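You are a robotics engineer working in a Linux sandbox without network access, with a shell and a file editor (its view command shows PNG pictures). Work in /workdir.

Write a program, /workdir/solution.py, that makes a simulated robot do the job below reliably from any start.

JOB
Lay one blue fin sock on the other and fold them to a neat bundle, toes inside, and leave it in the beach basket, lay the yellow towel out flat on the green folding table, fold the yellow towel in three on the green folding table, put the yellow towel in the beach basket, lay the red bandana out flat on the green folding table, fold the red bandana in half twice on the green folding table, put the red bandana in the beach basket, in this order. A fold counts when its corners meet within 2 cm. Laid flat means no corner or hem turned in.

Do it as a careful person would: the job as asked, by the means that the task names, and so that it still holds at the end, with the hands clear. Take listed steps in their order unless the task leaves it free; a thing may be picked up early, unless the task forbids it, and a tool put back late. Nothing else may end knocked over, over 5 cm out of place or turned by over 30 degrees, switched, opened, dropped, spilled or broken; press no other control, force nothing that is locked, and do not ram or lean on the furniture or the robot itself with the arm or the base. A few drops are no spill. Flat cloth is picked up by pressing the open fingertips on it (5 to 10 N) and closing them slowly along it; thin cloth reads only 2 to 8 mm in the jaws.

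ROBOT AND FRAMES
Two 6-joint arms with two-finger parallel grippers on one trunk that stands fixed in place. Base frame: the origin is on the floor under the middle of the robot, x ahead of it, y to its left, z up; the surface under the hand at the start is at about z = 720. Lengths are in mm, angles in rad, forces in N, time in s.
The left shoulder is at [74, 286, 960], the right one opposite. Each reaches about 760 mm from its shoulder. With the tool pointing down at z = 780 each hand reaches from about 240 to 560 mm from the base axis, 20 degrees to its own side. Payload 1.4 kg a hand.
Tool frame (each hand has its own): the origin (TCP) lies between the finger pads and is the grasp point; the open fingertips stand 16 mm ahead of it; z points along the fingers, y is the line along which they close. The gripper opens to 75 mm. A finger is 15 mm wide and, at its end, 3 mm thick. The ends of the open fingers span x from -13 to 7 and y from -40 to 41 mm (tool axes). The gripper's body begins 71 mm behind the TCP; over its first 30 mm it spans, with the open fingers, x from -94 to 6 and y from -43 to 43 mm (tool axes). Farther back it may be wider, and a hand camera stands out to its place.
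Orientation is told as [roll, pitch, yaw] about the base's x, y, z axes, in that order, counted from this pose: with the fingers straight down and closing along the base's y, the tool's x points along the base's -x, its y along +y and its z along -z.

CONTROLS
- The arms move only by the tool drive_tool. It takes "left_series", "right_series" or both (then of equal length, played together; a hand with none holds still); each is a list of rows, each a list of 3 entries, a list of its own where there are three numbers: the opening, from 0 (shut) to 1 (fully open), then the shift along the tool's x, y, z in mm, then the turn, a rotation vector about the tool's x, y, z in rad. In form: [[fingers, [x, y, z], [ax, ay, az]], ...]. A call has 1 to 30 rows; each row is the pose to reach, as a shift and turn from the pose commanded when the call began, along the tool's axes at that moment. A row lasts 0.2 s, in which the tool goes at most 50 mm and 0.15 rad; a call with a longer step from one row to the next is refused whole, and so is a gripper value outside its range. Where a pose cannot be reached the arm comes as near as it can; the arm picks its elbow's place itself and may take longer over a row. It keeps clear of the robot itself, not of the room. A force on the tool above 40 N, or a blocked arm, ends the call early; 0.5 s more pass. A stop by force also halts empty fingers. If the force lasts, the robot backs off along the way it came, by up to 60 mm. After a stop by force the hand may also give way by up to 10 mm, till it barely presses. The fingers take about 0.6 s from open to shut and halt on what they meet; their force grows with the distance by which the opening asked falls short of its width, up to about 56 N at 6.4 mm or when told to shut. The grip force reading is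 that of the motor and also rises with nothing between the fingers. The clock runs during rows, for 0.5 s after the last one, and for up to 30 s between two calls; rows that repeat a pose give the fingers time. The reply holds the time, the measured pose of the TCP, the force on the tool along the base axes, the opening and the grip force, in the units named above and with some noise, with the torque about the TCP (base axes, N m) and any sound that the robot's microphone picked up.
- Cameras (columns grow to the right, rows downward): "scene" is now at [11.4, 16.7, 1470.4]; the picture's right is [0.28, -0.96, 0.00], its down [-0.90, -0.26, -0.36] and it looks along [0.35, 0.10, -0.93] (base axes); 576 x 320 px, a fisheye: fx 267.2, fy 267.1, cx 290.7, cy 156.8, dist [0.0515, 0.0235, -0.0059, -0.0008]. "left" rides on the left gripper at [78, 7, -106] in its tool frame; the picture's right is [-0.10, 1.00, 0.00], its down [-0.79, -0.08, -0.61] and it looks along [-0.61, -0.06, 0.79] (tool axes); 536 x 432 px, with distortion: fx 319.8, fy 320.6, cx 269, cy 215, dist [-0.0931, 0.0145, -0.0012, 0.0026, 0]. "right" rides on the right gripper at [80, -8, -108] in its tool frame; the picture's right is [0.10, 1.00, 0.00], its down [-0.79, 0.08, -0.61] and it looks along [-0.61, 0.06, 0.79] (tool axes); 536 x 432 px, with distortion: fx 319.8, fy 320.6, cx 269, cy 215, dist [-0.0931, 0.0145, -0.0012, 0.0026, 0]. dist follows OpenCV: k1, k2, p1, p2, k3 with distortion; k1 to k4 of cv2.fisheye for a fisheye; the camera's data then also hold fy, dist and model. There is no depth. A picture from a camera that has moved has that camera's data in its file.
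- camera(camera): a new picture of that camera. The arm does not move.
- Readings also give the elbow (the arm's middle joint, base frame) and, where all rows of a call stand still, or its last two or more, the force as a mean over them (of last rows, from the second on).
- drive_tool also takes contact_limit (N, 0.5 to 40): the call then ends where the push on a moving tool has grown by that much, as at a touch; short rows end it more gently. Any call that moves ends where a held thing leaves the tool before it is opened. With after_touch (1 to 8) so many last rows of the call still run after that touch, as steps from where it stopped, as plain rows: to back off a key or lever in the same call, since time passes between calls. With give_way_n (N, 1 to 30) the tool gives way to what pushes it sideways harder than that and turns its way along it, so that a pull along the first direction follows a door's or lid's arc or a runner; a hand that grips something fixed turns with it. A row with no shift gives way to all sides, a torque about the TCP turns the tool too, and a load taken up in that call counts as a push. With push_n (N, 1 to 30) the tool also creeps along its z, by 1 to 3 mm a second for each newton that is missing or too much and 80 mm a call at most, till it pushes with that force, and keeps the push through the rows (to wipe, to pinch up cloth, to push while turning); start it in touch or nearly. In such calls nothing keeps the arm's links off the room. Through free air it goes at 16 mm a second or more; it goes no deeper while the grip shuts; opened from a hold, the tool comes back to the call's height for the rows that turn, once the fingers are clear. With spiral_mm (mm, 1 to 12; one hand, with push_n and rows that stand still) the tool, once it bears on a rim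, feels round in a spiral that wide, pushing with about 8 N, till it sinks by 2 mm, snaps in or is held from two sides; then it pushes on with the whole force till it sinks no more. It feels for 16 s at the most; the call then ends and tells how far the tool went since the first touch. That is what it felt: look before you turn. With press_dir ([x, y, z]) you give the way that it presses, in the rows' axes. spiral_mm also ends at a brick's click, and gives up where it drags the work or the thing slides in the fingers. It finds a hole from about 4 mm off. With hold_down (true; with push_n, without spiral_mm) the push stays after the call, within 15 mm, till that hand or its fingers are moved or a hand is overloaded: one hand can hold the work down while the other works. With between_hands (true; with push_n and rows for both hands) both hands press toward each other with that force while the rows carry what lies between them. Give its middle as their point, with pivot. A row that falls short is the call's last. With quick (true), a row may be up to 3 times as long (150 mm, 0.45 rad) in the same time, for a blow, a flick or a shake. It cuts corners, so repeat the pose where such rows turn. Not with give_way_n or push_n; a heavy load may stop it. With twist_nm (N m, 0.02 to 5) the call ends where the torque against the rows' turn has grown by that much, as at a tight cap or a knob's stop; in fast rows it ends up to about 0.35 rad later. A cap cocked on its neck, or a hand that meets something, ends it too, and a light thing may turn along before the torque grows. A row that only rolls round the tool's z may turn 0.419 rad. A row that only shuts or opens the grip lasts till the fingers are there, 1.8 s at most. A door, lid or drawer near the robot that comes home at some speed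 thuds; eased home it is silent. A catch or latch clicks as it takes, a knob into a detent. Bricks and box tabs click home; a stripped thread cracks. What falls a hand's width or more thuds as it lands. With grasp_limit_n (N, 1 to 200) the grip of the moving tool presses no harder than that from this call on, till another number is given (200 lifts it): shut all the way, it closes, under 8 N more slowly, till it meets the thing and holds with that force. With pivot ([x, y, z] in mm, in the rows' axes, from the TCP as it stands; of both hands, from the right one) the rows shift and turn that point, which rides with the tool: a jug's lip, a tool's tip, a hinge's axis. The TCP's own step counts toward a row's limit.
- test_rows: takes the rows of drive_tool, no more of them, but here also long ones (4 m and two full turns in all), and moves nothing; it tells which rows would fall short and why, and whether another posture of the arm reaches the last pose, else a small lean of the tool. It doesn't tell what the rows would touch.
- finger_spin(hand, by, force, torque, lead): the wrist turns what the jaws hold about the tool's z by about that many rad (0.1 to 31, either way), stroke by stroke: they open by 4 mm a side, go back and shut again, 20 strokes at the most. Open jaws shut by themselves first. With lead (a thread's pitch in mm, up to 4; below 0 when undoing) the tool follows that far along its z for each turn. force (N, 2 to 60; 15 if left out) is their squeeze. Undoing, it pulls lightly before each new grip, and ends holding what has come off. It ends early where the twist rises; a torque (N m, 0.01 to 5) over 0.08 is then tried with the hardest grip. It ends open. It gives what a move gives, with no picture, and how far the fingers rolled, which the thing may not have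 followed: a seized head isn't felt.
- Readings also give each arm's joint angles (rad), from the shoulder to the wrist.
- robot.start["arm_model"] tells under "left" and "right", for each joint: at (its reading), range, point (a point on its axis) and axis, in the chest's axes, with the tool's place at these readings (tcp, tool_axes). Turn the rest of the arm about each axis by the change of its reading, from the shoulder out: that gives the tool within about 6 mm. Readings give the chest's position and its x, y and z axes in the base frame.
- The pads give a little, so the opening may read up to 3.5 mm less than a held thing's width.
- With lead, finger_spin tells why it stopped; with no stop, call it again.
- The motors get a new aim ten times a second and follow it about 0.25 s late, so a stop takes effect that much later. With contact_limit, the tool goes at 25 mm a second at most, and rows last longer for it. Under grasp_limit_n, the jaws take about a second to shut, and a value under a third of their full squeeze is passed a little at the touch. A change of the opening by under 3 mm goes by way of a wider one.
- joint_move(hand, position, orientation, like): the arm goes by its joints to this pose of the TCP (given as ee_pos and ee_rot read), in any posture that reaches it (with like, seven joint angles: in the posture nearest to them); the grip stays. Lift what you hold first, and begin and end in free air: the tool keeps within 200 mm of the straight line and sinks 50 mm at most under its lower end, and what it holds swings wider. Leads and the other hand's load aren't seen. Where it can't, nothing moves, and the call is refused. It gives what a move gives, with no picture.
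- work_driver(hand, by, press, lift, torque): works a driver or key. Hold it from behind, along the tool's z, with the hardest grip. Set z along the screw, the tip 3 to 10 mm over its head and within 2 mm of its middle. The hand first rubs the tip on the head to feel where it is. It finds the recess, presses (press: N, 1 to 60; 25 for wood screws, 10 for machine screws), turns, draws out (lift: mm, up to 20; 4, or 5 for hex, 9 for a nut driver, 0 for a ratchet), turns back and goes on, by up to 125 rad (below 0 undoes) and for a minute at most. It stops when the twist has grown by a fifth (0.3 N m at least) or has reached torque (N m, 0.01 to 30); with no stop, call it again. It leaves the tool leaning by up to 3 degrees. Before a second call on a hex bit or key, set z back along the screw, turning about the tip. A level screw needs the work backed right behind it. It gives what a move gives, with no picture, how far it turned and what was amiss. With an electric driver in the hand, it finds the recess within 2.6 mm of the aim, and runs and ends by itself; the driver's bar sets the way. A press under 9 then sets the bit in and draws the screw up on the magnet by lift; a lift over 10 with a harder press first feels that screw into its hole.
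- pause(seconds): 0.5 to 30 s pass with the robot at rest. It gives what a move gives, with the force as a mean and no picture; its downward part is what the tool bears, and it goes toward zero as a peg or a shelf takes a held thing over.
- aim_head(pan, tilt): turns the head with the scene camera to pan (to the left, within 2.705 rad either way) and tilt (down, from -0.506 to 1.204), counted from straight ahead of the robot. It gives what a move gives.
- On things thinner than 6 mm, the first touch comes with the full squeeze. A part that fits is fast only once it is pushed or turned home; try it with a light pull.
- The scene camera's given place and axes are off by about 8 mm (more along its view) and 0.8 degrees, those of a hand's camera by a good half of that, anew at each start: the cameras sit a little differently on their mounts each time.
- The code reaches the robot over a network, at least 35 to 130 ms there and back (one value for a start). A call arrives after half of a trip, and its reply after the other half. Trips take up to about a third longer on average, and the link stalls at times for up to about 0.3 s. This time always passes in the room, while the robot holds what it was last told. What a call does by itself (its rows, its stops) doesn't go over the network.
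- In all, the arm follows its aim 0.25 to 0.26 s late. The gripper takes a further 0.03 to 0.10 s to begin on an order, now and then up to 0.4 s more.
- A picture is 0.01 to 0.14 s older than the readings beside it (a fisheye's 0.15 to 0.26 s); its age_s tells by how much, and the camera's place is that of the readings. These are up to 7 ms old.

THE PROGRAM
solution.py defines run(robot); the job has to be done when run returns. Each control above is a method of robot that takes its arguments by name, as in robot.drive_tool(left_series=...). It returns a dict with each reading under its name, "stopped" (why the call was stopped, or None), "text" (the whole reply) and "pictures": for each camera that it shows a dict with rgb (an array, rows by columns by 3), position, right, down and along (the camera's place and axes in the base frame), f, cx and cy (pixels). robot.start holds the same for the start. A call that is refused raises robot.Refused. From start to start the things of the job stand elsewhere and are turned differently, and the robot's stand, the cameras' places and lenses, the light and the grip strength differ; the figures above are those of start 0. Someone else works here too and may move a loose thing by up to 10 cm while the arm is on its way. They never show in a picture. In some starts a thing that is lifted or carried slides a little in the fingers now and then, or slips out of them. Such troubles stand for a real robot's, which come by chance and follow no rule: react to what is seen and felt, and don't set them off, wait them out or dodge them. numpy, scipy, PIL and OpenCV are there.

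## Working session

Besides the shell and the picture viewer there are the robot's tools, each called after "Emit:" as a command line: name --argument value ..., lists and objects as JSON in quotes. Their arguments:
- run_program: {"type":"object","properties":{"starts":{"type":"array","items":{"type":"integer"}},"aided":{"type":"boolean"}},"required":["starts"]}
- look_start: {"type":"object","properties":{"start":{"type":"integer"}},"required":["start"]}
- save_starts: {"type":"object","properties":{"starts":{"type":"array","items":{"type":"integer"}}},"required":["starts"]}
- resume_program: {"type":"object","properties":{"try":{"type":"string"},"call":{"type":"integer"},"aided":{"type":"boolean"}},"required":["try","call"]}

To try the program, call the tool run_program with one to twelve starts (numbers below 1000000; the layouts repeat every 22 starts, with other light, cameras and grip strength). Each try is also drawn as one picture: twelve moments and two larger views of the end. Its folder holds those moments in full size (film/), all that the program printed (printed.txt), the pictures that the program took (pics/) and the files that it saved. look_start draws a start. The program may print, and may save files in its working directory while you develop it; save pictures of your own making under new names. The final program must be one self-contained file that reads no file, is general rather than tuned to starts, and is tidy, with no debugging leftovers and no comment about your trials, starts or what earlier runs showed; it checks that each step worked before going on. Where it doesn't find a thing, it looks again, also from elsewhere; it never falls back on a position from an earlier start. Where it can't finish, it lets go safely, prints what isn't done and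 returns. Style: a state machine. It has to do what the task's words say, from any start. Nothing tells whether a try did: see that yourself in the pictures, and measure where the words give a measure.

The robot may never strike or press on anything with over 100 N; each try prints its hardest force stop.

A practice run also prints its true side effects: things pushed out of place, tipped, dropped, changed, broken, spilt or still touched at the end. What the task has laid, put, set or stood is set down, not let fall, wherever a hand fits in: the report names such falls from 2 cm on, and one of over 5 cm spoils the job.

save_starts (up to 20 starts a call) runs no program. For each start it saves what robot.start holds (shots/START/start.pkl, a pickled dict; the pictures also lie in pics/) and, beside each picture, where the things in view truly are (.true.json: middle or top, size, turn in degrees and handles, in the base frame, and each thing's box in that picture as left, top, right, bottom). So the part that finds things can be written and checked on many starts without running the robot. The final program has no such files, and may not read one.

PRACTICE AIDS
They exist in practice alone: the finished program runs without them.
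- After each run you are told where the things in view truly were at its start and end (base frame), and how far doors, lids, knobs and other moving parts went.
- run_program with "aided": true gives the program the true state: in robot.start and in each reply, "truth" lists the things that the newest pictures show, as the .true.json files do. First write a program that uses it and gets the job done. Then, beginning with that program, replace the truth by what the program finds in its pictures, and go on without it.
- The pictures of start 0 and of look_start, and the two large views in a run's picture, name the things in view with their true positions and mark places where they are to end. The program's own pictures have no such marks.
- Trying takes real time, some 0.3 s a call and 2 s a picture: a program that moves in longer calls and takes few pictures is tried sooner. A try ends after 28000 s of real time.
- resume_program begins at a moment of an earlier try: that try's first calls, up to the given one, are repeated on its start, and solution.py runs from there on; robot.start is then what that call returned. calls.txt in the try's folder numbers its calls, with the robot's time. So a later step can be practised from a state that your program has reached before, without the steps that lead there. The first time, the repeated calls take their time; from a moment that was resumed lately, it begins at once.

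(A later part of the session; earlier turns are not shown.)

```bash
cd /workdir && sed -n 1090,1500p solution.py
```

```text
            for (left_path, left), (right_path, right) in itertools.product(*options):
                if len(order) == 1:
                    gaps = balls_gap(left, right)
                else:
                    left_first = order[0] == ["left"]
                    gaps = np.r_[balls_gap(left, right[left_first - 1]), balls_gap(left[-left_first], right)]
                risk = (np.clip(ARMS_APART + 15 - gaps, 0, None)**2).sum() + 300 * (height < clearance)
                if risk < best[0]:
                    paths = {"left": left_path[1:], "right": right_path[1:]}
                    best = risk, [{hand: paths[hand] for hand in group if hand in moving} for group in order]
        if best[0] < 300:
            break
    return [paths for paths in best[1] if paths]


# ---------------------------------------------------------------- the table and what the hands do on it

TRAVEL_HEIGHT = 150.0
PINCH_FORCE = 6.0
SLIDE_FORCE = 4.0
STROKE_FORCE = 1.5
SLIDE_STRETCH = 8.0
# Up to this x the arms may hide the basket from the head.
ARMS_SHADE = 270.0


def run_through(flags, index):
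    """The first and last index of the longest run of true flags that comes near index."""
    labels, count = ndimage.label(flags)
    runs = [np.nonzero(labels == i + 1)[0] for i in range(count)]
    runs = [run for run in runs if run[0] - 30 < index < run[-1] + 30 and len(run) > 100]
    if not runs:
        raise Setback("the green table is not in view")
    return max(runs, key=len)[[0, -1]]


def find_table(chart, basket):
    """The table's top, as far as it is seen, up to the basket's outer side."""
    green = chart.mask("green")
    cloths = grown(chart.mask("blue") | chart.mask("yellow") | chart.mask("red"), 3)
    share = green.astype(float) / np.maximum((chart.seen & ~cloths | green)[abs(chart.grid[:, 0, 1]) < 400].sum(0), 60)
    xs, ys = chart.grid[0, :, 0], chart.grid[:, 0, 1]
    near, far = run_through(share[abs(ys) < 400].sum(0) > 0.3, np.searchsorted(xs, 400))
    side = np.sign(basket.centre[1])
    covered = (green | (basket.inside(chart.grid) > -25))[:, near:far].mean(1) > 0.15
    right, left = run_through(covered & (side * ys < (side * basket.corners()[:, 1]).max()), np.searchsorted(ys, 0))
    low, high = np.array([xs[near], ys[right]]), np.array([xs[far], ys[left]])
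    return Rect((low + high) / 2, 0.0, high - low)


def rim_lines(chart, least=-1.0):
    """How much each cell of a chart looks like a piece of the basket's thin rim, which is at least so teal."""
    r, g, b = cv2.GaussianBlur(chart.image, (0, 0), 1).transpose(2, 0, 1)
    teal = np.maximum((b - r) / (r + g + b + 0.3), least) * chart.seen
    ridges = np.clip(cv2.morphologyEx(teal, cv2.MORPH_TOPHAT, disc(12 / chart.step)), 0, 0.15)
    return cv2.GaussianBlur(ridges, (0, 0), 4 / chart.step) * shrunk(chart.seen, 3)


def find_basket(chart):
    """The basket's rim round its weave, on a chart drawn at the rim's height."""
    rim = rim_lines(chart)
    weave = shrunk(grown(chart.mask("tan"), 1), 1)
    parts = pieces(grown(shrunk(weave, 20 / chart.step), 20 / chart.step), 45000 / chart.step**2)
    guesses = [Rect.around(chart.grid[part]) for part in parts]
    fits = [fitted_rim(chart, rim, guess) for guess in guesses if guess.size.max() < 600]
    strength, basket = max(fits, key=lambda fit: fit[0], default=(0.0, None))
    if strength < 0.08:
        raise Setback("the basket is not in view")
    return basket


def fitted_rim(chart, rim, guess):
    """Moves each side of a guessed rectangle onto the strongest line beside it."""
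    best = (-1.0, None)
    shifts = np.arange(-20, 36, 2.0)
    for angle in guess.angle + np.radians(np.arange(-4, 4.1, 0.5)):
        axes = Rect(guess.centre, angle, guess.size).axes
        total, sides = 0.0, np.zeros((2, 2))
        for i, j in itertools.product(range(2), range(2)):
            offsets = (2 * j - 1) * (guess.size[i] / 2 + shifts)
            along = np.linspace(-0.4, 0.4, 60)[:, None] * guess.size[1 - i] * axes[1 - i]
            strength = chart.at(rim, guess.centre + offsets[:, None, None] * axes[i] + along).mean(1)
            total, sides[i, j] = total + strength.max(), offsets[strength.argmax()]
        if total > best[0]:
            best = total, Rect(guess.centre + sides.mean(1) @ axes, angle, sides[:, 1] - sides[:, 0])
    return best


def matched_rim(charts, basket):
    """The basket moved to where its rim shows on these charts, if that is clearly elsewhere."""
    rim = np.float32(np.max([rim_lines(chart, 0.0) * ~grown(chart.mask("blue"), 2) for chart in charts], axis=0))
    chart, best = charts[0], (-1.0, basket)
    rim *= chart.grid[..., 0] > ARMS_SHADE
    reach = int(np.linalg.norm(basket.size) / 2 / chart.step) + 2
    for angle in basket.angle + np.radians(np.arange(-24, 24.1, 1.0)):
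        stamp = np.zeros((2 * reach + 1,) * 2, np.float32)
        cv2.polylines(stamp, [np.int32(np.round(Rect((0, 0), angle, basket.size).corners() / chart.step + reach))], True, 1)
        _, score, _, cell = cv2.minMaxLoc(cv2.matchTemplate(rim, stamp / stamp.sum(), cv2.TM_CCORR))
        score *= 1 - 0.6 * abs(angle - basket.angle)
        if score > best[0]:
            best = score, Rect(chart.low + chart.step * (np.array(cell) + reach), angle, basket.size)
    before = cv2.dilate(rim, disc(9 / chart.step))[abs(basket.inside(chart.grid)) < chart.step / 2].mean()
    return best[1] if best[0] > max(0.015, 1.12 * before) else basket


class Bench:
    """The table, the basket, and the basic handgrips."""

    RIM_HEIGHT = 40.0

    def __init__(self, rig):
        self.rig = rig
        self.table = None
        self.basket = None

    @property
    def near(self):
        """The x from which on things lie on the table and in view."""
        return max(self.table.corners()[0][0], 200.0)

    @property
    def middle(self):
        """The y of the middle of the working space."""
        return self.midway(275.0)

    @property
    def basket_hand(self):
        return "left" if self.basket.centre[1] > 0 else "right"

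    def midway(self, room):
        """The y nearest to between the arms that leaves so much room toward the table's end and the basket."""
        right, left = self.table.corners()[[0, 2], 1]
        if self.basket_hand == "right":
            right = self.basket.corners()[:, 1].max()
        else:
            left = self.basket.corners()[:, 1].min()
        return float(np.clip(0.0, right + room, left - room))

    def by_basket(self, ahead, aside):
        """The place so far from the basket's middle, ahead and away from the robot's middle."""
        return self.basket.centre + np.array([ahead, aside * SIDE[self.basket_hand]]) @ self.basket.axes

    def over_rim(self, hand, pose):
        """The pose, raised as far as is needed to keep the gripper's body off the basket's rim."""
        if pose is None:
            raise Setback("the basket is out of reach")
        balls = pose_balls(hand, pose)[1:len(TOOL_BALLS)]
        beside = abs(self.basket.inside(balls[:, :2]))
        lows = balls[:, 2] - np.sqrt(np.maximum((balls[:, 3] + 6)**2 - beside**2, 0))
        lowest_point = lows[beside < balls[:, 3] + 6].min(initial=math.inf)
        return altered(pose, rise=max(0.0, TABLE_Z + self.RIM_HEIGHT - lowest_point))

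    # -- getting about

    def travel(self, goals, clearance=TRAVEL_HEIGHT):
        """Takes empty hands to these poses, over everything that lies on the table and clear of each other."""
        starts = {hand: self.rig.pose(hand) for hand in HANDS}
        for paths in plan_travel(starts, {**starts, **goals}, clearance):
            self.rig.move(paths, speed=420.0, turn_rate=1.3, quick=True)

    def roomy(self, hand, pose):
        """Whether the arm keeps to the room over the table, or to the robot's own width."""
        reach = 560.0 if self.table is None else max(560.0, (SIDE[hand] * self.table.corners()[:, 1]).max() + 25)
        balls = pose_balls(hand, pose)
        return (SIDE[hand] * balls[:, 1] + np.minimum(balls[:, 3], 54)).max() < reach

    def parking(self, hand, bearing):
        """The arm drawn in, and swung outward by up to this angle."""
        poses = [stance(hand, ARM_BASE[hand] + 270 * direction(angle * SIDE[hand]), 215, gap=50)
                 for angle in np.arange(bearing, 0.25, -0.1)]
        return next((pose for pose in poses if self.roomy(hand, pose)), poses[-1])

    def park(self, hands=HANDS, wide=False):
        """Swings the arms out of the head camera's view of the table's middle."""
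        self.travel({hand: self.parking(hand, 1.2 if wide else 0.55) for hand in hands})
        for hand in hands:
            self.rig.anchor(hand)

    # -- looking

    def overview(self, pan=0.0, height=3.0):
        low, _, high, _ = self.table.corners(margin=30)
        return Chart(self.rig.look_from_head(pan), low, high, 2.0, height)

    def survey(self):
        """Finds the table and the basket, looking past the arms stretched ahead and then swung out."""
        self.travel({hand: stance(hand, (530, 145 * SIDE[hand]), 175, gap=50) for hand in HANDS})
        views = [self.rig.look_from_head(pan) for pan in (0.6, -0.6)]
        self.park(wide=True)
        views.append(self.rig.look_from_head())
        level, at_rim = ([Chart(view, (120, -1150), (1050, 1150), 3.0, height) for view in views]
                         for height in (0.0, self.RIM_HEIGHT))
        for charts in (level, at_rim):
            for other in charts[1:]:
                charts[0].seen = shrunk(charts[0].seen, 8) | charts[0].seen & ~other.seen
                charts[0].complete_with(other)
        self.basket = find_basket(at_rim[0])
        self.table = find_table(level[0], self.basket)

    def track_basket(self):
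        """Looks where the basket stands now, from the head and from the hand beside it, and returns these views."""
        hand, centre = self.basket_hand, self.basket.centre
        views = [self.rig.look_from_head(0.6 * SIDE[hand]), self.rig.look_from_hand(hand)]
        self.basket = matched_rim([Chart(view, centre - 375, centre + 375, 3.0, self.RIM_HEIGHT) for view in views], self.basket)
        return views

    def look_into_basket(self, colour, ahead):
        """The patches of this colour in and round the basket, as seen from above the place so far ahead of its middle."""
        hand, centre, place = self.basket_hand, self.basket.centre, self.by_basket(ahead, 0)
        poses = (self.viewpoint(hand, place + back * unit(ARM_BASE[hand] - place), height)
                 for back in sorted(range(-100, 300, 20), key=abs) for height in (340.0, 300.0, 260.0))
        self.travel({hand: self.over_rim(hand, next((pose for pose in poses if pose is not None), None))})
        wide, chart = (Chart(view, centre - 330, centre + 330, 2.0, 18.0) for view in self.track_basket())
        chart.complete_with(wide)
        return chart.patches(colour, 2000, self.off_weave(chart) & (self.table.inside(chart.grid) > -10))

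    def off_weave(self, chart):
        """The cells of a chart that show something else than the basket's weave, which may pass for yellow."""
        return chart.seen & ~(chart.mask("weave") & (self.basket.inside(chart.grid) > -50))

    def on_table(self, chart):
        """The cells of a chart that show the table's top rather than the basket or the floor."""
        rim = self.basket.corners(margin=6)
        lean = 1 + self.RIM_HEIGHT / 700
        shadow = cv2.convexHull(np.vstack([rim, rim * lean]).astype(np.float32))[:, 0]
        return (self.table.inside(chart.grid) > -8) & ~chart.polygon(shadow) & chart.seen

    def close_look(self, hand, xy, radius=150.0, height=3.0):
        return Chart(self.rig.look_from_hand(hand), xy - radius, xy + radius, 1.0, height)

    def viewpoint(self, hand, target, height=200.0, twist=0.0):
        """A pose from which the hand's camera sees the target clear of the fingers."""
        yaw = outward(hand, target) + twist
        for tilt in np.arange(-0.25, 1.0, 0.05):
            camera = tool_axes([0, 0, 0, 0.0, tilt, 0.0, 0]) @ [75.0, 0.0, -123.0]
            back = (height + camera[2]) * math.tan(tilt + 0.36) + camera[0]
            pose = stance(hand, target - back * direction(yaw), height, yaw, tilt, JAW, max_tilt=tilt, min_tilt=tilt)
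            if pose is not None:
                return pose
        return None

    def calibrate(self):
        """Matches the hands to the head camera, by the socks' outlines and light touches on the table."""
        rig = self.rig
        self.park(wide=True)
        rig.mounts["scene"] = np.zeros(6)
        scene = rig.look_from_head()
        chart = Chart(scene, *self.table.corners()[[0, 2]], 2.0, Calibration.LEVEL - TABLE_Z)
        socks = chart.patches("blue", 8000, self.on_table(chart))
        if not socks:
            raise Setback("the socks are not in view")
        calibration = Calibration(scene, socks)
        middle = np.mean([sock.centre for sock in socks], axis=0)
        bare = chart.grid[chart.depth(grown(chart.mask("green"), 2) & self.on_table(chart)) > 60][::7]
        for hand in HANDS:
            arm = rig.arms[hand]
            shots = [(middle, 260, 0.0), (middle, 230, -0.8), (middle, 230, 0.8), (middle - [70, 0], 130, 0.0),
                     (middle + [90, 0], 150, 0.4 * SIDE[hand]), (middle, 190, -0.3 * SIDE[hand]), (middle, 330, 0.0)]
            poses = [self.viewpoint(hand, *shot) for shot in shots]
            for pose in [pose for pose in poses if pose is not None][:5]:
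                self.travel({hand: pose}, clearance=130)
                calibration.add_picture(arm, rig.snapshot(hand), "blue")
            for wish, tilt in (((280, 130 * SIDE[hand]), 0.0), ((570, 130 * SIDE[hand]), 0.45)):
                spots = (stance(hand, xy, 25, tilt=tilt, max_tilt=PINCH_TILT, gap=10)
                         for xy in bare[np.argsort(dist(bare, wish))][:300])
                pose = next((pose for pose in spots if pose is not None), None)
                if pose is not None:
                    self.travel({hand: pose})
                    if self.touch(hand, pose):
                        calibration.add_touch(arm)
            self.park([hand])
        if calibration.solve() > 3.0:
            raise Setback("the cameras do not agree on where the socks lie")
        calibration.apply(rig)

    def set_up(self):
        self.survey()
        self.calibrate()
        self.survey()
        return DONE

    def touch(self, hand, pose):
        """Lowers the fingertips until the table holds them up."""
        for height in (-5, -12, -19, -26):
            self.rig.move({hand: altered(pose, height=height)}, speed=60)
            level = self.rig.arms[hand].tip()[2]
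            if level - (TABLE_Z + height) > 9:
                return True
        return False

    # -- gripping

    def clear_of_plate(self, hand, pose):
        """A pinch's pose, tilted a little if the arm would else have to roll a finger off the table to spare its plate."""
        def crowding(trial):
            return max(0.0, 9 - plate_gap(hand, self.rig.arms[hand].joints_for(pressing(hand, trial, PINCH_FORCE))))

        trials = [pose + change * np.eye(len(pose))[TILT] for change in (0.0, 0.1, -0.1, 0.2, -0.2)]
        return min((trial for trial in trials if abs(trial[TILT]) < PINCH_TILT + 0.1), key=crowding)

    def settle(self, goals, speed=120.0, tolerance=1.5):
        """Moves to these poses and takes out the sideways error that the joints' friction leaves."""
        self.rig.move({hand: [altered(goal, rise=25), goal] for hand, goal in goals.items()}, speed)
        errors = {hand: goal[:2] - self.rig.arms[hand].tip()[:2] for hand, goal in goals.items()}
        return {hand: altered(goal, goal[:2] + np.clip(errors[hand], -8, 8) * (dist(errors[hand], 0) > tolerance))
                for hand, goal in goals.items()}

    def press(self, poses, thickness, force):
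        """Presses the fingertips on the cloth under these poses; tells by how much each had to sink till the force was felt."""
        arms, sinks = self.rig.arms, dict.fromkeys(poses, 0.0)
        poses = self.settle({hand: altered(pose, height=thickness + 10) for hand, pose in poses.items()})
        poses = {hand: altered(pose, height=thickness / 2) for hand, pose in poses.items()}
        aims = {hand: pressing(hand, pose, force) for hand, pose in poses.items()}
        try:
            self.rig.move({hand: [poses[hand], aims[hand]] for hand in poses}, speed=55)
        except Bumped:
            self.rig.move(aims, speed=25)
        for _ in range(3):
            lacks = {hand: min(force + 1 - arms[hand].force[Z], 5.0) for hand in poses if arms[hand].force[Z] < force - 1.5}
            if lacks:
                sinks.update({hand: sinks[hand] + lack for hand, lack in lacks.items()})
                self.rig.move({hand: altered(aims[hand], rise=-sinks[hand]) for hand in lacks}, speed=25)
        return sinks

    def slide(self, paths, thickness):
        """Presses the fingertips on the cloth and takes it along these paths, keeping it taut between two hands."""
        if len(paths) == 2:
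            paths = {hand: [altered(pose, pose[:2] + stretch * unit(pose[:2] - other[:2])) for pose, other, stretch
                            in zip(path, paths[OTHER[hand]], np.linspace(0, SLIDE_STRETCH, len(path)))]
                     for hand, path in paths.items()}
        self.travel({hand: altered(path[0], height=HOVER) for hand, path in paths.items()})
        sinks = self.press({hand: path[0] for hand, path in paths.items()}, thickness, SLIDE_FORCE)
        self.rig.move({hand: [altered(pressing(hand, pose, SLIDE_FORCE), rise=-sink)
                              for pose, sink in zip(path, np.linspace(sinks[hand], sinks[hand] / 2, len(path)))]
                       for hand, path in paths.items()}, speed=80)
        self.rig.move({hand: [path[-1], altered(path[-1], height=HOVER)] for hand, path in paths.items()}, speed=130)

    def stroke(self, hand, path, rest, thickness):
        """Strokes the cloth lightly along this path, while the other hand holds it down in the pose rest."""
        self.travel({hand: altered(path[0], height=HOVER), OTHER[hand]: altered(rest, height=HOVER)}, clearance=90)
        self.rig.move({hand: altered(path[0], rise=20), OTHER[hand]: altered(rest, height=thickness + 10)}, speed=120)
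        self.rig.move({OTHER[hand]: [rest, pressing(OTHER[hand], rest, PINCH_FORCE)],
                       hand: [altered(path[0], rise=10), path[0]] + [pressing(hand, pose, STROKE_FORCE) for pose in path]}, speed=60)
        self.rig.move({hand: [altered(path[-1], height=height) for height in (25, HOVER)],
                       OTHER[hand]: [rest, altered(rest, height=HOVER)]}, speed=120)

    def pinch(self, poses, thickness, shifts, squeeze):
        """Presses the open fingertips on the cloth under these poses and closes them slowly along it."""
        rig = self.rig
        self.press(poses, thickness, PINCH_FORCE)
        try:
            rig.play({hand: [altered(rig.pose(hand), rig.pose(hand)[:2] + (1 - share) * shifts[hand], gap=share * pose[GAP])
                             for share in (0.72, 0.45, 0.2, 0.0)] for hand, pose in poses.items()}, squeeze=squeeze)
            if squeeze < FULL_SQUEEZE:
                rig.play({hand: [rig.pose(hand)] * 4 for hand in poses}, squeeze=squeeze)
        except Setback:
            rig.play({hand: [altered(rig.pose(hand), gap=0.0)] for hand in poses})

    def release(self, hands, gap=30.0):
        """Opens the hands and lifts them off."""
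        opened = {hand: altered(self.rig.pose(hand), gap=min(JAW, self.rig.arms[hand].width + gap)) for hand in hands}
        self.rig.move(opened, speed=70)
        self.rig.move({hand: altered(pose, rise=45) for hand, pose in opened.items()}, speed=120)

    def smooth_out(self, ways, sweep=38.0):
        """Lets go with the inner fingers keeping still, and strokes the pinched cloth outward these ways."""
        arms = self.rig.arms
        stroke = [{hand: altered(arms[hand].pose, gap=arms[hand].width + 22) for hand in ways}]
        for out in np.linspace(0, sweep, 5):
            places = {hand: np.maximum(pose[:2] + (pose[GAP] / 2 + out) * ways[hand], [PLATE_FRONT + 62, -math.inf])
                      for hand, pose in stroke[0].items()}
            try:
                poses = {hand: arms[hand].leaned_into_reach(altered(pose, places[hand])) for hand, pose in stroke[0].items()}
            except Setback:
                break
            if len(poses) == 2 and arms_gap(poses) < min(ARMS_APART, arms_gap(stroke[0])) - 5:
                break
            stroke.append(poses)
        first, last = ({hand: altered(pose, rise=pose[GAP] / 2 * abs(math.sin(pose[ROLL]))) for hand, pose in poses.items()}
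                       for poses in (stroke[:2][-1], stroke[-1]))
        self.rig.move(first, speed=60)
        self.rig.move(last, speed=70)
        self.rig.move({hand: [altered(last[hand], rise=25), altered(first[hand], rise=45, gap=JAW)] for hand in ways}, speed=130)

    def part_arms(self):
        """Swings the arms a little away from each other if they have come close."""
        poses = {hand: self.rig.pose(hand) for hand in HANDS}
        if self.rig.crowded or arms_gap(poses) < ARMS_APART + 10:
            for hand, pose in poses.items():
                pose[:2] = ARM_BASE[hand] + turned(pose[:2] - ARM_BASE[hand], 0.15 * SIDE[hand])
                pose[Z:TILT] += 15, 0.15 * SIDE[hand]
            self.rig.move(poses, speed=100)

    def let_go(self):
        """Lays down whatever the hands hold, on the table or in the basket below them, and opens them."""
        rig, paths = self.rig, {}
        shut = [hand for hand in HANDS if rig.pose(hand)[GAP] < 1]
        for hand in shut:
            pose = rig.pose(hand)
            height = pose[Z] - TABLE_Z
            if height < 200 and self.basket.inside(pose[:2]) > -40:
                paths[hand] = [altered(pose, height=min(height, self.RIM_HEIGHT + 10))]
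            elif height > 30:
                y = np.clip(pose[Y], self.middle - 200, self.middle + 200) if height > 200 else pose[Y]
                x = np.clip(pose[X] - 0.4 * height, min(pose[X], 290), 600)
                paths[hand] = [poise(hand, (pose[X], y), height, pose[YAW], lean_of(pose)),
                               poise(hand, (x, y), 20, pose[YAW], lean_of(pose) * (height < 150))]
        try:
            if any(rig.arms[hand].holds() for hand in paths):
                rig.move(paths, speed=180)
        finally:
```

```bash
cd /workdir && sed -n 1500,1885p solution.py; sed -n 120,157p src/j_socks.py | cut -c1-330 | grep dbg
```

```text
        finally:
            self.part_arms()
            if shut:
                self.release(shut)


# ---------------------------------------------------------------- towel and bandana: seeing

class Crease:
    """One fold of a cloth.

    It runs turned by so much from the fold before, and is made toward this heading, the cloth's middle lying at x.
    The cloth lies in so many layers before, and has this size along and across afterward.
    The play is by how much a side may then fall short, and exceed that size along and across.
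    """

    def __init__(self, turn, toward, x, layers, size, play):
        self.turn, self.toward, self.x, self.layers, self.size, self.play = turn, toward, x, layers, size, play


class Fabric:
    """A kind of cloth: its colour, thickness and size, how deep a pinch must go at a corner, and its folds."""

    def __init__(self, name, colour, thickness, sides, bite, creases=()):
        self.name, self.colour, self.thickness, self.sides, self.bite = name, colour, thickness, sides, bite
        self.creases = creases


SOCKS = Fabric("sock", "blue", 5.0, (85.0, 390.0), 40.0)
TOWEL = Fabric("towel", "yellow", 5.0, (295.0, 497.0), 38.0,
               (Crease(math.pi, math.pi, 490.0, 1, (170.0, 300.0), (-22, 13, 18)),))
BANDANA = Fabric("bandana", "red", 2.0, (416.0, 416.0), 33.0,
                 (Crease(0.0, 0.0, 478.0, 1, (210.0, 418.0), (-20, 5.5, 10)),
                  Crease(math.pi / 2, math.pi, 436.0, 2, (210.0, 210.0), (-15, 5, 5))))


class Quad:
    """A flat or folded cloth as a four-sided shape, told along that one of its axes which lies nearest to a hint.

    Its corners run counter-clockwise from the back right one, and are fitted to the straight sides that meet there.
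    """

    def __init__(self, patch, hint, bite=0.0):
        box = Rect.around(patch.outline)
        self.patch, self.way = patch, max([*box.axes, *-box.axes], key=lambda axis: axis @ hint)
        points = np.roll(box.corners(), -np.argmin(box.corners() @ (self.way + perp(self.way))), 0)
        self.corners = [HemCorner(points[i], unit([points[i - 1] - points[i], points[i - 3] - points[i]]), bite) for i in range(4)]
        for corner in self.corners:
            point = corner.sighted([patch])
            corner.point = (corner.point if point is None else point) + 4 * corner.inward
        self.points = np.array([corner.point for corner in self.corners])
        self.sides = dist(self.points, np.roll(self.points, -1, 0))

    def excess(self, size):
        """By how much each side is longer than in a rectangle of this size, along and across."""
        return self.sides - np.tile(size, 2)

    def matches(self, crease):
        """Whether the shape is what this fold leaves if it is neat."""
        excess = self.excess(crease.size)
        return (crease.play[0] < excess.min() and excess[::2].max() < crease.play[1] and excess[1::2].max() < crease.play[2]
                and self.nicks().max() < 24 and self.dent() < 19)

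    def nicks(self):
        """How far the cloth stays back from each corner."""
        return np.array([((self.patch.outline - corner.point) @ corner.inward).min() for corner in self.corners])

    def dent(self):
        """How far the sides sink in between the corners."""
        ring = self.patch.outline[self.patch.real & (dist(self.patch.outline[:, None], self.points).min(1) > 45)]
        inward = perp(unit(np.roll(self.points, -1, 0) - self.points))
        return ((ring[:, None] - self.points) * inward).sum(-1).min(1).max(initial=0.0)


def paleness(image):
    return image.min(-1) / (image.max(-1) + 0.05)


def border_line(patch):
    """The places where the bandana's thin white border shows, its flowers left out."""
    pale, inner = paleness(patch.chart.image), shrunk(patch.mask, 2)
    flowers = grown(shrunk(ndimage.binary_fill_holes((pale > np.median(pale[inner]) + 0.3) & inner), 2), 8)
    lines = (cv2.morphologyEx(pale, cv2.MORPH_TOPHAT, disc(3)) > 0.13) & inner & ~flowers
    return patch.chart.grid[functools.reduce(np.logical_or, pieces(lines, 4), np.zeros_like(lines))]


class Hold:
    """A place on a cloth's outline to pick it up by, and how much it is worth: most at a corner of its own."""

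    def __init__(self, index, spot, worth):
        self.index, self.spot, self.point, self.worth = index, spot, spot.point, worth


class Sheet:
    """A cloth as it lies: which parts of its outline are its own hems and corners rather than folds."""

    def __init__(self, patch, fabric):
        self.patch, self.fabric, self.pale = patch, fabric, paleness(patch.chart.image)
        hems = self.beside_border() if fabric is BANDANA else self.square_to_stripes()
        self.hems = ndimage.uniform_filter1d(hems, 7, mode="wrap")
        self.tree = cKDTree(patch.outline)
        self.corners = [(corner, self.freedom(corner)) for corner in patch.corners()]

    def inside(self, layer, depths):
        """A layer's values at these depths inside each point of the outline."""
        patch = self.patch
        normals = unit(ndimage.gaussian_filter1d(patch.normals, 3, axis=0, mode="wrap"))
        cells = patch.chart.cells(patch.outline[:, None] - normals[:, None] * np.asarray(depths)[:, None])
        return ndimage.map_coordinates(layer, [cells[..., 1], cells[..., 0]], order=1)

    def beside_border(self):
        pale = self.inside(self.pale, np.arange(5.0, 33.0))
        ridge = (pale[:, 7:-7] - np.maximum(pale[:, :-14], pale[:, 14:])).max(1)
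        return np.clip((ndimage.uniform_filter1d(ridge, 7, mode="wrap") - 0.05) / 0.1, 0, 1)

    def square_to_stripes(self):
        patch, step = self.patch, self.patch.chart.step
        rows, cols = np.gradient(cv2.GaussianBlur(self.pale, (0, 0), 2 / step), step)
        slope = (cols + 1j * rows) * shrunk(patch.mask, 9 / step)
        grain = slope**4 / (abs(slope)**2 + 1e-9)
        real, imag, power = (self.inside(cv2.GaussianBlur(np.float32(layer), (0, 0), 22 / step), [25.0])[:, 0]
                             for layer in (grain.real, grain.imag, abs(grain)))
        normals = unit(ndimage.gaussian_filter1d(patch.normals, 4, axis=0, mode="wrap")) @ [1, 1j]
        agreement = ((real + 1j * imag) / normals**4).real / (power + 1e-5)
        return np.clip((agreement - 0.35) / 0.4, 0, 1)

    def freedom(self, corner):
        """How sure it is that this is one of the cloth's own corners, lying free."""
        index = self.tree.query(corner.point)[1]
        legs = [self.hems[(index + way * np.arange(10, 26)) % len(self.hems)].mean() for way in (1, -1)]
        return float(corner.squareness()**0.4 * (0.1 + 0.9 * min(legs))**0.7 * (0.2 + 0.8 * max(legs)))

    def holds(self):
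        patch, bite = self.patch, self.fabric.bite
        found = [Hold(self.tree.query(corner.point)[1], Spot(corner.point, corner.inward, bite, pointed=True), 0.2 + freedom)
                 for corner, freedom in self.corners]
        bend = (np.roll(patch.normals, 8, 0) * np.roll(patch.normals, -8, 0)).sum(1)
        for i in range(0, len(patch.outline), 8):
            if patch.real[i] and bend[i] > 0.75 and all(dist(c.point, patch.outline[i]) > 30 for c, _ in self.corners):
                inward = -patch.normals.take(range(i - 5, i + 6), 0, mode="wrap").mean(0)
                found.append(Hold(i, Spot(patch.outline[i], inward, bite - 3), 0.1 + 0.35 * self.hems[i]))
        return found

    def hem_between(self, first, second):
        """How sure it is that one and the same hem runs between two places of the outline."""
        ring, count = self.patch.outline, len(self.hems)
        if (second - first) % count > count / 2:
            first, second = second, first
        run = np.arange(first, first + (second - first) % count + 1) % count
        detour = len(run) * Patch.SPACING / dist(ring[first], ring[second])
        return self.hems[run[8:-8]].mean()**2 * np.clip((1.16 - detour) / 0.1, 0, 1)

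    def landed_free(self, x, length):
        """Whether two free corners, and a hem between them, lie further than this length from x."""
        ends = [self.tree.query(corner.point)[1] for corner, freedom in self.corners
                if freedom > 0.5 and abs(corner.point[0] - x) > length]
        return any(self.hem_between(*pair) > 0.3 for pair in itertools.combinations(ends, 2)
                   if dist(*self.patch.outline[list(pair)]) > 170)

    def openness(self):
        return self.patch.area / math.prod(self.fabric.sides)

    def promise(self, a, b):
        """How open the cloth is likely to hang from these two holds."""
        span, short, long = dist(a.point, b.point), *self.fabric.sides
        if span < 170:
            return 0.0
        hem = self.hem_between(a.index, b.index)
        reach = np.clip((span / short - 0.35) / 0.5, 0, 1) * min(span / long, 1.0)**(0.7 * (1 - hem))
        return a.worth * b.worth * reach * (0.5 if span > 1.06 * long else 0.7 + 2.5 * hem)

    def quad(self):
        """The cloth's shape, told along its longer axis and away from the robot."""
        box = Rect.around(self.patch.outline)
        axis = box.axes[int(box.size[1] > box.size[0] + 80)]
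        return Quad(self.patch, axis * math.copysign(1.0, axis[0]), self.fabric.bite)

    def flaws(self):
        """By how many mm the cloth's sides, and its corners, fail to lie as in a full rectangle."""
        quad = self.quad()
        ends = self.tree.query(quad.points)[1]
        tucked = self.fabric is BANDANA and min(map(self.hem_between, ends, np.roll(ends, 1))) < 0.25
        return max(abs(quad.excess(self.fabric.sides[::-1])).max() - 14, quad.dent() - 11) + 20 * tucked, quad.nicks().max() - 11


# ---------------------------------------------------------------- socks: seeing

class Sock:
    """A flat sock: its outline, and two straight limbs that meet at the heel."""

    def __init__(self, patch):
        self.outline, self.centre, self.area = patch.outline, patch.centre, patch.area
        cells = patch.chart.grid[patch.mask]
        axis = np.linalg.eigh(np.cov(cells.T))[1][:, 1]
        run = (cells - patch.centre) @ axis
        limbs = []
        for share in (run / run.max(), run / run.min()):
            way = axis * np.sign(share @ run)
            limb = cells[share > 0.1]
            for _ in range(3):
                back = (limb @ way).max() - limb @ way
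                inner, outer = limb[(back > 90) & (back < 135)].mean(0), limb[(back > 15) & (back < 60)].mean(0)
                way = unit(outer - inner)
            back = (limb @ way).max() - limb @ way
            limbs.append(((back < 22).sum(), outer + way * ((limb - outer) @ way).max(), way))
        (_, self.toe, self.foot), (_, self.cuff, self.leg) = sorted(limbs, key=lambda limb: limb[0])
        self.ankle = cells[abs(run) < 12].mean(0)
        self.length = dist(self.toe, self.ankle) + dist(self.cuff, self.ankle)

    @staticmethod
    def shown_by(patch):
        """Whether a patch is long and narrow like one flat sock."""
        length = Rect.around(patch.outline).size.max()
        return length > 300 and 50 < patch.area / length < 100

    def moved(self, centre, turn=0.0):
        sock = copy.copy(self)
        for name in ("outline", "centre", "toe", "ankle", "cuff"):
            setattr(sock, name, centre + turned(getattr(self, name) - self.centre, turn))
        sock.foot, sock.leg = turned(self.foot, turn), turned(self.leg, turn)
        return sock

    def matched(self, chart, gain):
        """This sock moved to where the cells under it add up to the greatest gain."""
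        reach, best = int(0.3 * self.length / chart.step), (-math.inf, None)
        gain = np.pad(np.float32(gain)[::2, ::2], reach, constant_values=-0.5)
        for turn in np.radians(np.arange(-60, 60.1, 2.0)):
            stamp = np.zeros((2 * reach + 1,) * 2, np.float32)
            cv2.fillPoly(stamp, [np.int32(np.round(turned(self.outline - self.centre, turn) / (2 * chart.step) + reach))], 1)
            _, score, _, cell = cv2.minMaxLoc(cv2.matchTemplate(gain, stamp, cv2.TM_CCORR))
            if score > best[0]:
                best = score, self.moved(chart.low + 2 * chart.step * np.array(cell), turn)
        return best[1]

    def pair(self, chart, mask):
        """The two socks of this shape that together best fill the mask, whether they lie apart or overlap."""
        gain = np.where(mask, 1.0, -1.0 * chart.seen)
        socks = [self.matched(chart, gain)]
        for _ in range(3):
            socks = [socks[-1], self.matched(chart, np.where(mask & chart.polygon(socks[-1].outline), 0.05, gain))]
        return socks

    def point(self, share):
        """The point of the middle line at this share of the way from toe to cuff."""
        marks = [0.0, dist(self.toe, self.ankle) / self.length, 1.0]
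        return np.array([np.interp(share, marks, c) for c in np.transpose([self.toe, self.ankle, self.cuff])])

    def ends(self):
        """The spots at the toe and at the cuff."""
        return Spot(self.toe, -self.foot, 46.0, slack=0.6), Spot(self.cuff, -self.leg, 42.0, slack=0.6)


# ---------------------------------------------------------------- handling cloth

HANG_HEIGHT = 620.0
# How far ahead the hands are, row by row, as they swing a hanging cloth out.
SWING = (360, 440, 570, 670, 620, 535, 460, 390)
LONG_SWING = (385, 465, 597, 700, 670, 585, 500, 420)
SWING_MIDDLE = 456.0
OVERTURN = 1.06
SMOOTH_SLIDE = 5200.0
STROKE_RUN = 85.0
WARP_LEEWAY = 5.0
# How much deeper each try of a pinch goes, and how far the hand rolls onto its outer finger for it.
PINCH_TRIES = ((0.0, 0.04), (12.0, 0.0), (6.0, 0.1), (18.0, -0.03), (14.0, 0.15))
LAYER_TRIES = ((3.0, 0.05), (6.0, 0.07), (12.0, 0.04), (6.0, 0.1), (12.0, 0.15))


def trailing(length, run):
    """(way gone, height) of a hand that lays a hanging cloth so that its end trails behind and does not tuck under."""
    lead = min(150.0, 0.35 * run)
    return [(0.0, length + 20), (0.3 * lead, length - 15), (lead, length - 0.5 * lead),
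            ((lead + run) / 2, 0.42 * (length - 0.5 * lead)), (run - 25, 22.0), (run, 6.0)]


def upright(pose):
    """Whether there is such a pose, and the hand stands steep enough in it to press on cloth."""
    return pose is not None and dist(lean_of(pose), 0) < 0.75


def on_far_side(left, right):
    """Whether the cloth lies on the robot's side of these two spots."""
    return (left.inward + right.inward) @ perp(unit(left.point - right.point)) > 0.5


def rumpling(cells, flow, first, second):
    """How much two hands at these places push and shear, rather than pull, a cloth whose cells are to go these ways."""
    offsets = cells - np.array([first, second])[:, None]
    ahead, aside = (offsets * flow).sum(-1), (offsets * perp(flow)).sum(-1)
    load = abs(aside.mean(1)).max() / (dist(first, second) + 1)
    return (0.5 + load) * (np.clip(ahead, 0, None)**2 + 0.4 * aside**2).min(0).mean()


class Handler:
    """Finds, takes and carries one kind of cloth."""

    def __init__(self, bench, fabric):
        self.bench, self.rig, self.fabric = bench, bench.rig, fabric
        self.chart = None

    def find(self):
        """The patches of this cloth on the table, largest first, from a view that shows them whole if any does."""
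        bench, views = self.bench, []
        for wide, pan in ((False, 0.0), (True, 0.0), (True, 0.5), (True, -0.5)):
            bench.park(wide=wide)
            chart = bench.overview(pan)
            patches = chart.patches(self.fabric.colour, 3000, bench.on_table(chart))
            views.append((min((patch.real.mean() for patch in patches), default=-1.0), patches))
            if views[-1][0] > 0.97:
                break
        patches = max(views, key=lambda view: view[0])[1]
        if not patches:
            raise Setback(f"the {self.fabric.name} is not in view")
        self.chart = patches[0].chart
        return patches

    def handiest(self, grips):
        if not grips:
            raise Setback(f"the {self.fabric.name} lies out of reach")
        return min(grips, key=lambda grip: grip.cost)

    def closer(self, hand, spot):
        """The spot as the hand's own camera sees it."""
        chart = self.bench.close_look(hand, spot.point)
        point = spot.sighted(chart.patches(self.fabric.colour, 600, self.bench.off_weave(chart)))
        if point is None:
            raise Setback(f"the {self.fabric.name} is not where it was seen")
        return spot.shifted(point - spot.point)

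    def left_behind(self, hand):
        """Whether a layer of cloth, with its white border, shows beyond the corner that this hand has lifted."""
        view, arm = self.rig.look_from_hand(hand), self.rig.arms[hand]
        below = view.on_plane(view.pixels(arm.tip()), TABLE_Z)[0]
        chart = Chart(view, below - 110, below + 110, 1.0)
        cloth, beyond = chart.mask(self.fabric.colour), (chart.grid - below) @ unit(np.cross(arm.frame()[1][:, 0], arm.tip() - view.origin)[:2])
        beyond *= -np.sign(beyond[cloth].sum())
        border = (chart.mask("white") & ~grown(chart.mask("green"), 4) & (chart.image[..., 1] > 0.75 * chart.image[..., 0])
                  & (dist(chart.grid, below) > 25))
        return (beyond[cloth] > 27).sum() >= 20 and (beyond[border] > 10).sum() >= 15

    def take(self, grips, steady=0.0, layered=False, dip=0.0, pad=0.0, squeeze=FULL_SQUEEZE):
        """Pinches the spots and lifts them a little; tells how far inside each spot the cloth is held.

        With steady, the inner finger keeps still, so that the rest of the cloth stays in place, and no thin hold will do.
        With layered, the pinch is repeated until it has the lowest layer too.
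        The pad is how much thicker than one layer all that lies under the fingers is.
        """
        bench, rig = self.bench, self.rig
        Spot.balked += grips.values()
        bench.travel({hand: altered(grip.pose, height=HOVER + pad, gap=70) for hand, grip in grips.items()})
        spots, bites = {hand: grip.spot for hand, grip in grips.items()}, {}
        for deeper, roll in LAYER_TRIES if layered else PINCH_TRIES:
            spots = {hand: self.closer(hand, spot) for hand, spot in spots.items()}
            poses = {hand: spot.pose(grips[hand].pose, deeper, dip + roll) for hand, spot in spots.items()}
            if steady or deeper:
                poses = {hand: bench.clear_of_plate(hand, pose) for hand, pose in poses.items()}
            halves = {hand: pose[GAP] / 2 * spots[hand].closing(pose) for hand, pose in poses.items()}
            bites.update({hand: (spot.depth + deeper) * spot.inward for hand, spot in spots.items()})
            bench.pinch(poses, self.fabric.thickness + pad, {hand: steady * half for hand, half in halves.items()}, squeeze)
            lifted = {hand: altered(pose, pose[:2] + (steady + 0.3 * layered) * halves[hand], 45 if layered else 14 + pad, gap=0)
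                      for hand, pose in poses.items()}
            try:
                rig.move(lifted, speed=110)
            except Setback:
                rig.move(lifted, speed=110)
            partial = [hand for hand in spots if layered and rig.arms[hand].holds() and self.left_behind(hand)]
            if partial:
                rig.move({hand: altered(lifted[hand], poses[hand][:2] + halves[hand], 9 + self.fabric.thickness)
                          for hand in partial}, speed=110)
                bench.smooth_out({hand: -spots[hand].inward for hand in partial})
            spots = {hand: spot for hand, spot in spots.items() if not rig.arms[hand].holds() or steady and rig.arms[hand].width < EMPTIED}
            if not spots:
                Spot.balked.clear()
                return bites
            rig.move({hand: altered(poses[hand], height=HOVER + pad, gap=70) for hand in spots})
        raise Setback(f"the pinch missed the {self.fabric.name}")

    def stroke(self, ends, way, rests, level):
        """Strokes the cloth this way up to the first of these ends that is in reach, and tells whether one is.

        The other hand holds the cloth, which lies so high, at one of the rests.
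        """
        for end, hand, slant in itertools.product(ends, sorted(HANDS, key=lambda hand: -SIDE[hand] * way[1]), (0.0, -0.6, 0.6)):
            other, bearing = OTHER[hand], outward(hand, end)
            yaw = bearing + wrap(heading(perp(way)) + slant - bearing, math.pi)
            path = [poise(hand, end - run * way, level / 2, yaw) for run in (STROKE_RUN, 0.0)]
        shots(self.rig, [hand])  # dbg
        show("sockfold", self.chart, [self.lower.outline], [[target], out[::40]], "blue"); note("SOCKFOLD", index, patch.area, len(out) * 4, Rect.around(patch.outline).size.round(), true_local("blue", patch.centre, self.lower.leg))  # dbg
        if patches: show("insock", patches[0].chart, [bench.basket.corners(), patches[0].outline], [], "blue"); note("IN", patches[0].area, Rect.around(patches[0].outline).size.round(), true_local("blue", bench.basket.centre, bench.basket.axes[0]))  # dbg
```

Emit:
run_program --starts '[89,94,97,98,99,103,105,106,107,109,110,114]' --aided false

```text
start 89: the program ran to its end; ended at 2208 s after 1412 calls; force stops 0; side effects: none; picture: runs/092_start89/film.png
truly, at the start (base frame, mm): beach basket top [400.0, -350.0, 724.0], turned -90.0 degrees; blue fin sock middle [380.0, 126.0, 723.0], its own corners (two of the hem, then the upper outer ends) [[229.0, 234.0, 726.0], [343.0, 51.0, 722.0], [566.0, 67.0, 723.0], [556.0, 142.0, 726.0]], the middle of its top edge [359.0, 147.0, 722.0], 100% lying open; blue fin sock middle [375.0, -50.0, 723.0], its own corners (two of the hem, then the upper outer ends) [[254.0, 91.0, 726.0], [320.0, -115.0, 722.0], [541.0, -153.0, 723.0], [549.0, -78.0, 726.0]], the middle of its top edge [359.0, -25.0, 722.0], 100% lying open; yellow towel middle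 [300.0, 445.0, 742.0], its own corners [[243.0, 471.0, 723.0], [305.0, 576.0, 723.0], [368.0, 529.0, 730.0], [267.0, 289.0, 726.0]], 26% lying open; green folding table top [500.0, 60.0, 720.0], turned -90.0 degrees; red bandana middle [639.0, 426.0, 751.0], its own corners [[671.0, 416.0, 721.0], [542.0, 327.0, 721.0], [695.0, 417.0, 721.0], [683.0, 566.0, 721.0]], 14% lying open; beach basket middle [400.0, -350.0, 740.0], turned -90.0 degrees
truly, at the end (base frame, mm): beach basket top [388.0, -362.0, 724.0], turned -88.0 degrees; blue fin sock middle [514.0, -290.0, 743.0], its own corners (two of the hem, then the upper outer ends) [[534.0, -286.0, 744.0], [515.0, -354.0, 739.0], [468.0, -308.0, 752.0], [466.0, -255.0, 742.0]], the middle of its top edge [520.0, -276.0, 725.0], 35% lying open; blue fin sock middle [514.0, -289.0, 742.0], its own corners (two of the hem, then the upper outer ends) [[539.0, -280.0, 739.0], [519.0, -353.0, 753.0], [458.0, -313.0, 739.0], [469.0, -270.0, 726.0]], the middle of its top edge [517.0, -276.0, 727.0], 33% lying open; yellow towel middle [327.0, -383.0, 737.0], its own corners [[424.0, -250.0, 732.0], [398.0, -513.0, 781.0], [258.0, -506.0, 750.0], [252.0, -230.0, 743.0]], 34% lying open; green folding table top [500.0, 60.0, 720.0], turned -90.0 degrees; red bandana middle [622.0, 74.0, 723.0], its own corners [[749.0, 248.0, 721.0], [685.0, -125.0, 740.0], [691.0, -139.0, 725.0], [738.0, 251.0, 721.0]], 48% lying open; beach basket middle [388.0, -362.0, 740.0], turned -88.0 degrees
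truly, parts that move: jaw of the second pink peg turns from 0 (shut) to 17 (open) degrees: -0 at the start, -0 to -0 on the way, -0 at the end
82 s, find the table and the basket: done
132 s, lay one sock on the other: done
149 s, fold the toes in: done
172 s, fold the cuffs over: done
195 s, put the socks in the basket: done
198 s, check the socks in the basket: done
202 s, move the bandana aside: done
240 s, draw the towel out: done
242 s, make room for the towel: done
394 s, lay the towel out flat: done
499 s, fold the towel in three: to be done over
631 s, lay the towel out flat: done
726 s, fold the towel in three: done
754 s, put the towel in the basket: done
961 s, lay the bandana out flat: done
1022 s, fold the bandana in half: to be done over
1162 s, lay the bandana out flat: done
1231 s, fold the bandana in half: to be done over
Setback: a move fell short: stopped in row 5 (right hand): the held thing left the tool; the commanded pose is now the measured one
1422 s, lay the bandana out flat: done
1481 s, fold the bandana in half: to be done over
1611 s, lay the bandana out flat: done
1655 s, fold the bandana in half: done
Setback: a move fell short: out of reach
1766 s, fold the bandana in half again: to be done over
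Setback: a move fell short: out of reach
2030 s, lay the bandana out flat: done
2102 s, fold the bandana in half: to be done over
2164 s, lay the bandana out flat: done
Not done: fold the bandana in half; fold the bandana in half again; put the bandana in the basket

start 94: the program ran to its end; ended at 1969 s after 1164 calls; force stops 0; side effects: none; picture: runs/092_start94/film.png
truly, at the start (base frame, mm): blue fin sock middle [380.0, 26.0, 723.0], its own corners (two of the hem, then the upper outer ends) [[229.0, 134.0, 726.0], [343.0, -49.0, 722.0], [566.0, -33.0, 723.0], [556.0, 42.0, 726.0]], the middle of its top edge [359.0, 47.0, 722.0], 100% lying open; blue fin sock middle [375.0, -150.0, 723.0], its own corners (two of the hem, then the upper outer ends) [[254.0, -9.0, 726.0], [320.0, -215.0, 722.0], [541.0, -253.0, 723.0], [549.0, -178.0, 726.0]], the middle of its top edge [359.0, -125.0, 722.0], 100% lying open; yellow towel middle [390.0, 384.0, 742.0], its own corners [[342.0, 403.0, 723.0], [410.0, 524.0, 723.0], [455.0, 465.0, 731.0], [322.0, 237.0, 734.0]], 25% lying open; green folding table top [500.0, -40.0, 720.0], turned -90.0 degrees; red bandana middle [680.0, 349.0, 756.0], its own corners [[709.0, 350.0, 721.0], [583.0, 250.0, 729.0], [731.0, 330.0, 728.0], [754.0, 475.0, 721.0]], 13% lying open
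truly, at the end (base frame, mm): beach basket top [477.0, -450.0, 724.0], turned -91.0 degrees; blue fin sock middle [609.0, -379.0, 743.0], its own corners (two of the hem, then the upper outer ends) [[629.0, -381.0, 756.0], [602.0, -443.0, 738.0], [563.0, -402.0, 749.0], [556.0, -340.0, 740.0]], the middle of its top edge [618.0, -359.0, 725.0], 35% lying open; blue fin sock middle [609.0, -375.0, 741.0], its own corners (two of the hem, then the upper outer ends) [[634.0, -373.0, 742.0], [603.0, -438.0, 749.0], [554.0, -405.0, 730.0], [559.0, -352.0, 726.0]], the middle of its top edge [613.0, -352.0, 729.0], 34% lying open; yellow towel middle [393.0, -463.0, 736.0], its own corners [[470.0, -600.0, 772.0], [478.0, -325.0, 727.0], [306.0, -323.0, 728.0], [335.0, -586.0, 764.0]], 32% lying open; green folding table top [500.0, -40.0, 720.0], turned -90.0 degrees; red bandana middle [448.0, -465.0, 741.0], its own corners [[482.0, -330.0, 730.0], [464.0, -339.0, 740.0], [474.0, -333.0, 735.0], [478.0, -334.0, 734.0]], 24% lying open; beach basket middle [477.0, -450.0, 740.0], turned -91.0 degrees
83 s, find the table and the basket: done
136 s, lay one sock on the other: done
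158 s, fold the toes in: done
180 s, fold the cuffs over: done
225 s, put the socks in the basket: done
228 s, check the socks in the basket: done
263 s, move the bandana aside: done
298 s, draw the towel out: done
302 s, make room for the towel: done
Setback: a move fell short: stopped in row 18 (left hand): the held thing left the tool; the commanded pose is now the measured one
482 s, lay the towel out flat: done
511 s, fold the towel in three: done
556 s, put the towel in the basket: done
709 s, lay the bandana out flat: done
765 s, fold the bandana in half: done
880 s, fold the bandana in half again: to be done over
Setback: a move fell short: out of reach
Setback: a move fell short: out of reach
Setback: a move fell short: out of reach
1425 s, lay the bandana out flat: done
1470 s, fold the bandana in half: done
1585 s, fold the bandana in half again: to be done over
1825 s, lay the bandana out flat: done
1870 s, fold the bandana in half: done
1939 s, fold the bandana in half again: done
1967 s, put the bandana in the basket: done
The job is done.

start 97: the program ran to its end; ended at 1523 s after 909 calls; force stops 0; side effects: none; picture: runs/092_start97/film.png
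truly, at the start (base frame, mm): beach basket top [400.0, -750.0, 724.0], turned -90.0 degrees; blue fin sock middle [380.0, -274.0, 723.0], its own corners (two of the hem, then the upper outer ends) [[229.0, -166.0, 726.0], [343.0, -350.0, 722.0], [566.0, -333.0, 723.0], [556.0, -258.0, 726.0]], the middle of its top edge [359.0, -253.0, 722.0], 100% lying open; blue fin sock middle [375.0, -451.0, 723.0], its own corners (two of the hem, then the upper outer ends) [[254.0, -309.0, 726.0], [320.0, -515.0, 722.0], [541.0, -553.0, 723.0], [549.0, -478.0, 726.0]], the middle of its top edge [359.0, -425.0, 722.0], 100% lying open; yellow towel middle [313.0, -8.0, 743.0], its own corners [[267.0, 40.0, 723.0], [365.0, 111.0, 727.0], [393.0, 48.0, 748.0], [231.0, -158.0, 723.0]], 27% lying open; green folding table top [500.0, -340.0, 720.0], turned -90.0 degrees; red bandana middle [656.0, 0.0, 745.0], its own corners [[670.0, 7.0, 721.0], [586.0, -134.0, 723.0], [740.0, 3.0, 721.0], [696.0, 138.0, 721.0]], 16% lying open
truly, at the end (base frame, mm): beach basket top [399.0, -755.0, 724.0], turned -90.0 degrees; blue fin sock middle [540.0, -670.0, 742.0], its own corners (two of the hem, then the upper outer ends) [[555.0, -658.0, 756.0], [537.0, -729.0, 750.0], [479.0, -687.0, 730.0], [483.0, -622.0, 747.0]], the middle of its top edge [550.0, -642.0, 734.0], 37% lying open; blue fin sock middle [538.0, -674.0, 741.0], its own corners (two of the hem, then the upper outer ends) [[561.0, -675.0, 746.0], [539.0, -735.0, 757.0], [481.0, -680.0, 725.0], [496.0, -623.0, 726.0]], the middle of its top edge [541.0, -645.0, 739.0], 34% lying open; yellow towel middle [358.0, -775.0, 736.0], its own corners [[438.0, -631.0, 734.0], [442.0, -880.0, 780.0], [285.0, -893.0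, 759.0], [274.0, -628.0, 729.0]], 32% lying open; green folding table top [500.0, -340.0, 720.0], turned -90.0 degrees; red bandana middle [410.0, -763.0, 740.0], its own corners [[436.0, -636.0, 746.0], [435.0, -626.0, 740.0], [436.0, -627.0, 741.0], [436.0, -630.0, 751.0]], 24% lying open; beach basket middle [399.0, -755.0, 740.0], turned -90.0 degrees
76 s, find the table and the basket: done
126 s, lay one sock on the other: done
147 s, fold the toes in: done
167 s, fold the cuffs over: done
191 s, put the socks in the basket: done
194 s, check the socks in the basket: done
222 s, move the bandana aside: done
241 s, draw the towel out: done
274 s, make room for the towel: done
317 s, lay the towel out flat: done
404 s, fold the towel in three: done
436 s, put the towel in the basket: done
659 s, lay the bandana out flat: done
704 s, fold the bandana in half: done
791 s, fold the bandana in half again: to be done over
974 s, lay the bandana out flat: done
1035 s, fold the bandana in half: to be done over
1172 s, lay the bandana out flat: done
1223 s, fold the bandana in half: to be done over
1373 s, lay the bandana out flat: done
1417 s, fold the bandana in half: done
1490 s, fold the bandana in half again: done
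1521 s, put the bandana in the basket: done
The job is done.

start 98: the program ran to its end; ended at 2230 s after 1325 calls; force stops 0; side effects: none; picture: runs/092_start98/film.png
truly, at the start (base frame, mm): beach basket top [430.0, -433.0, 724.0], turned 95.0 degrees; blue fin sock middle [380.0, 26.0, 723.0], its own corners (two of the hem, then the upper outer ends) [[229.0, 134.0, 726.0], [343.0, -49.0, 722.0], [566.0, -33.0, 723.0], [556.0, 42.0, 726.0]], the middle of its top edge [359.0, 47.0, 722.0], 100% lying open; blue fin sock middle [375.0, -150.0, 723.0], its own corners (two of the hem, then the upper outer ends) [[254.0, -9.0, 726.0], [320.0, -215.0, 722.0], [541.0, -253.0, 723.0], [549.0, -178.0, 726.0]], the middle of its top edge [359.0, -125.0, 722.0], 100% lying open; yellow towel middle [305.0, 377.0, 743.0], its own corners [[246.0, 403.0, 723.0], [316.0, 511.0, 723.0], [367.0, 453.0, 729.0], [214.0, 265.0, 754.0]], 26% lying open; green folding table top [500.0, -40.0, 720.0], turned -90.0 degrees; red bandana middle [618.0, 401.0, 751.0], its own corners [[635.0, 414.0, 721.0], [557.0, 276.0, 723.0], [682.0, 418.0, 742.0], [634.0, 536.0, 721.0]], 14% lying open
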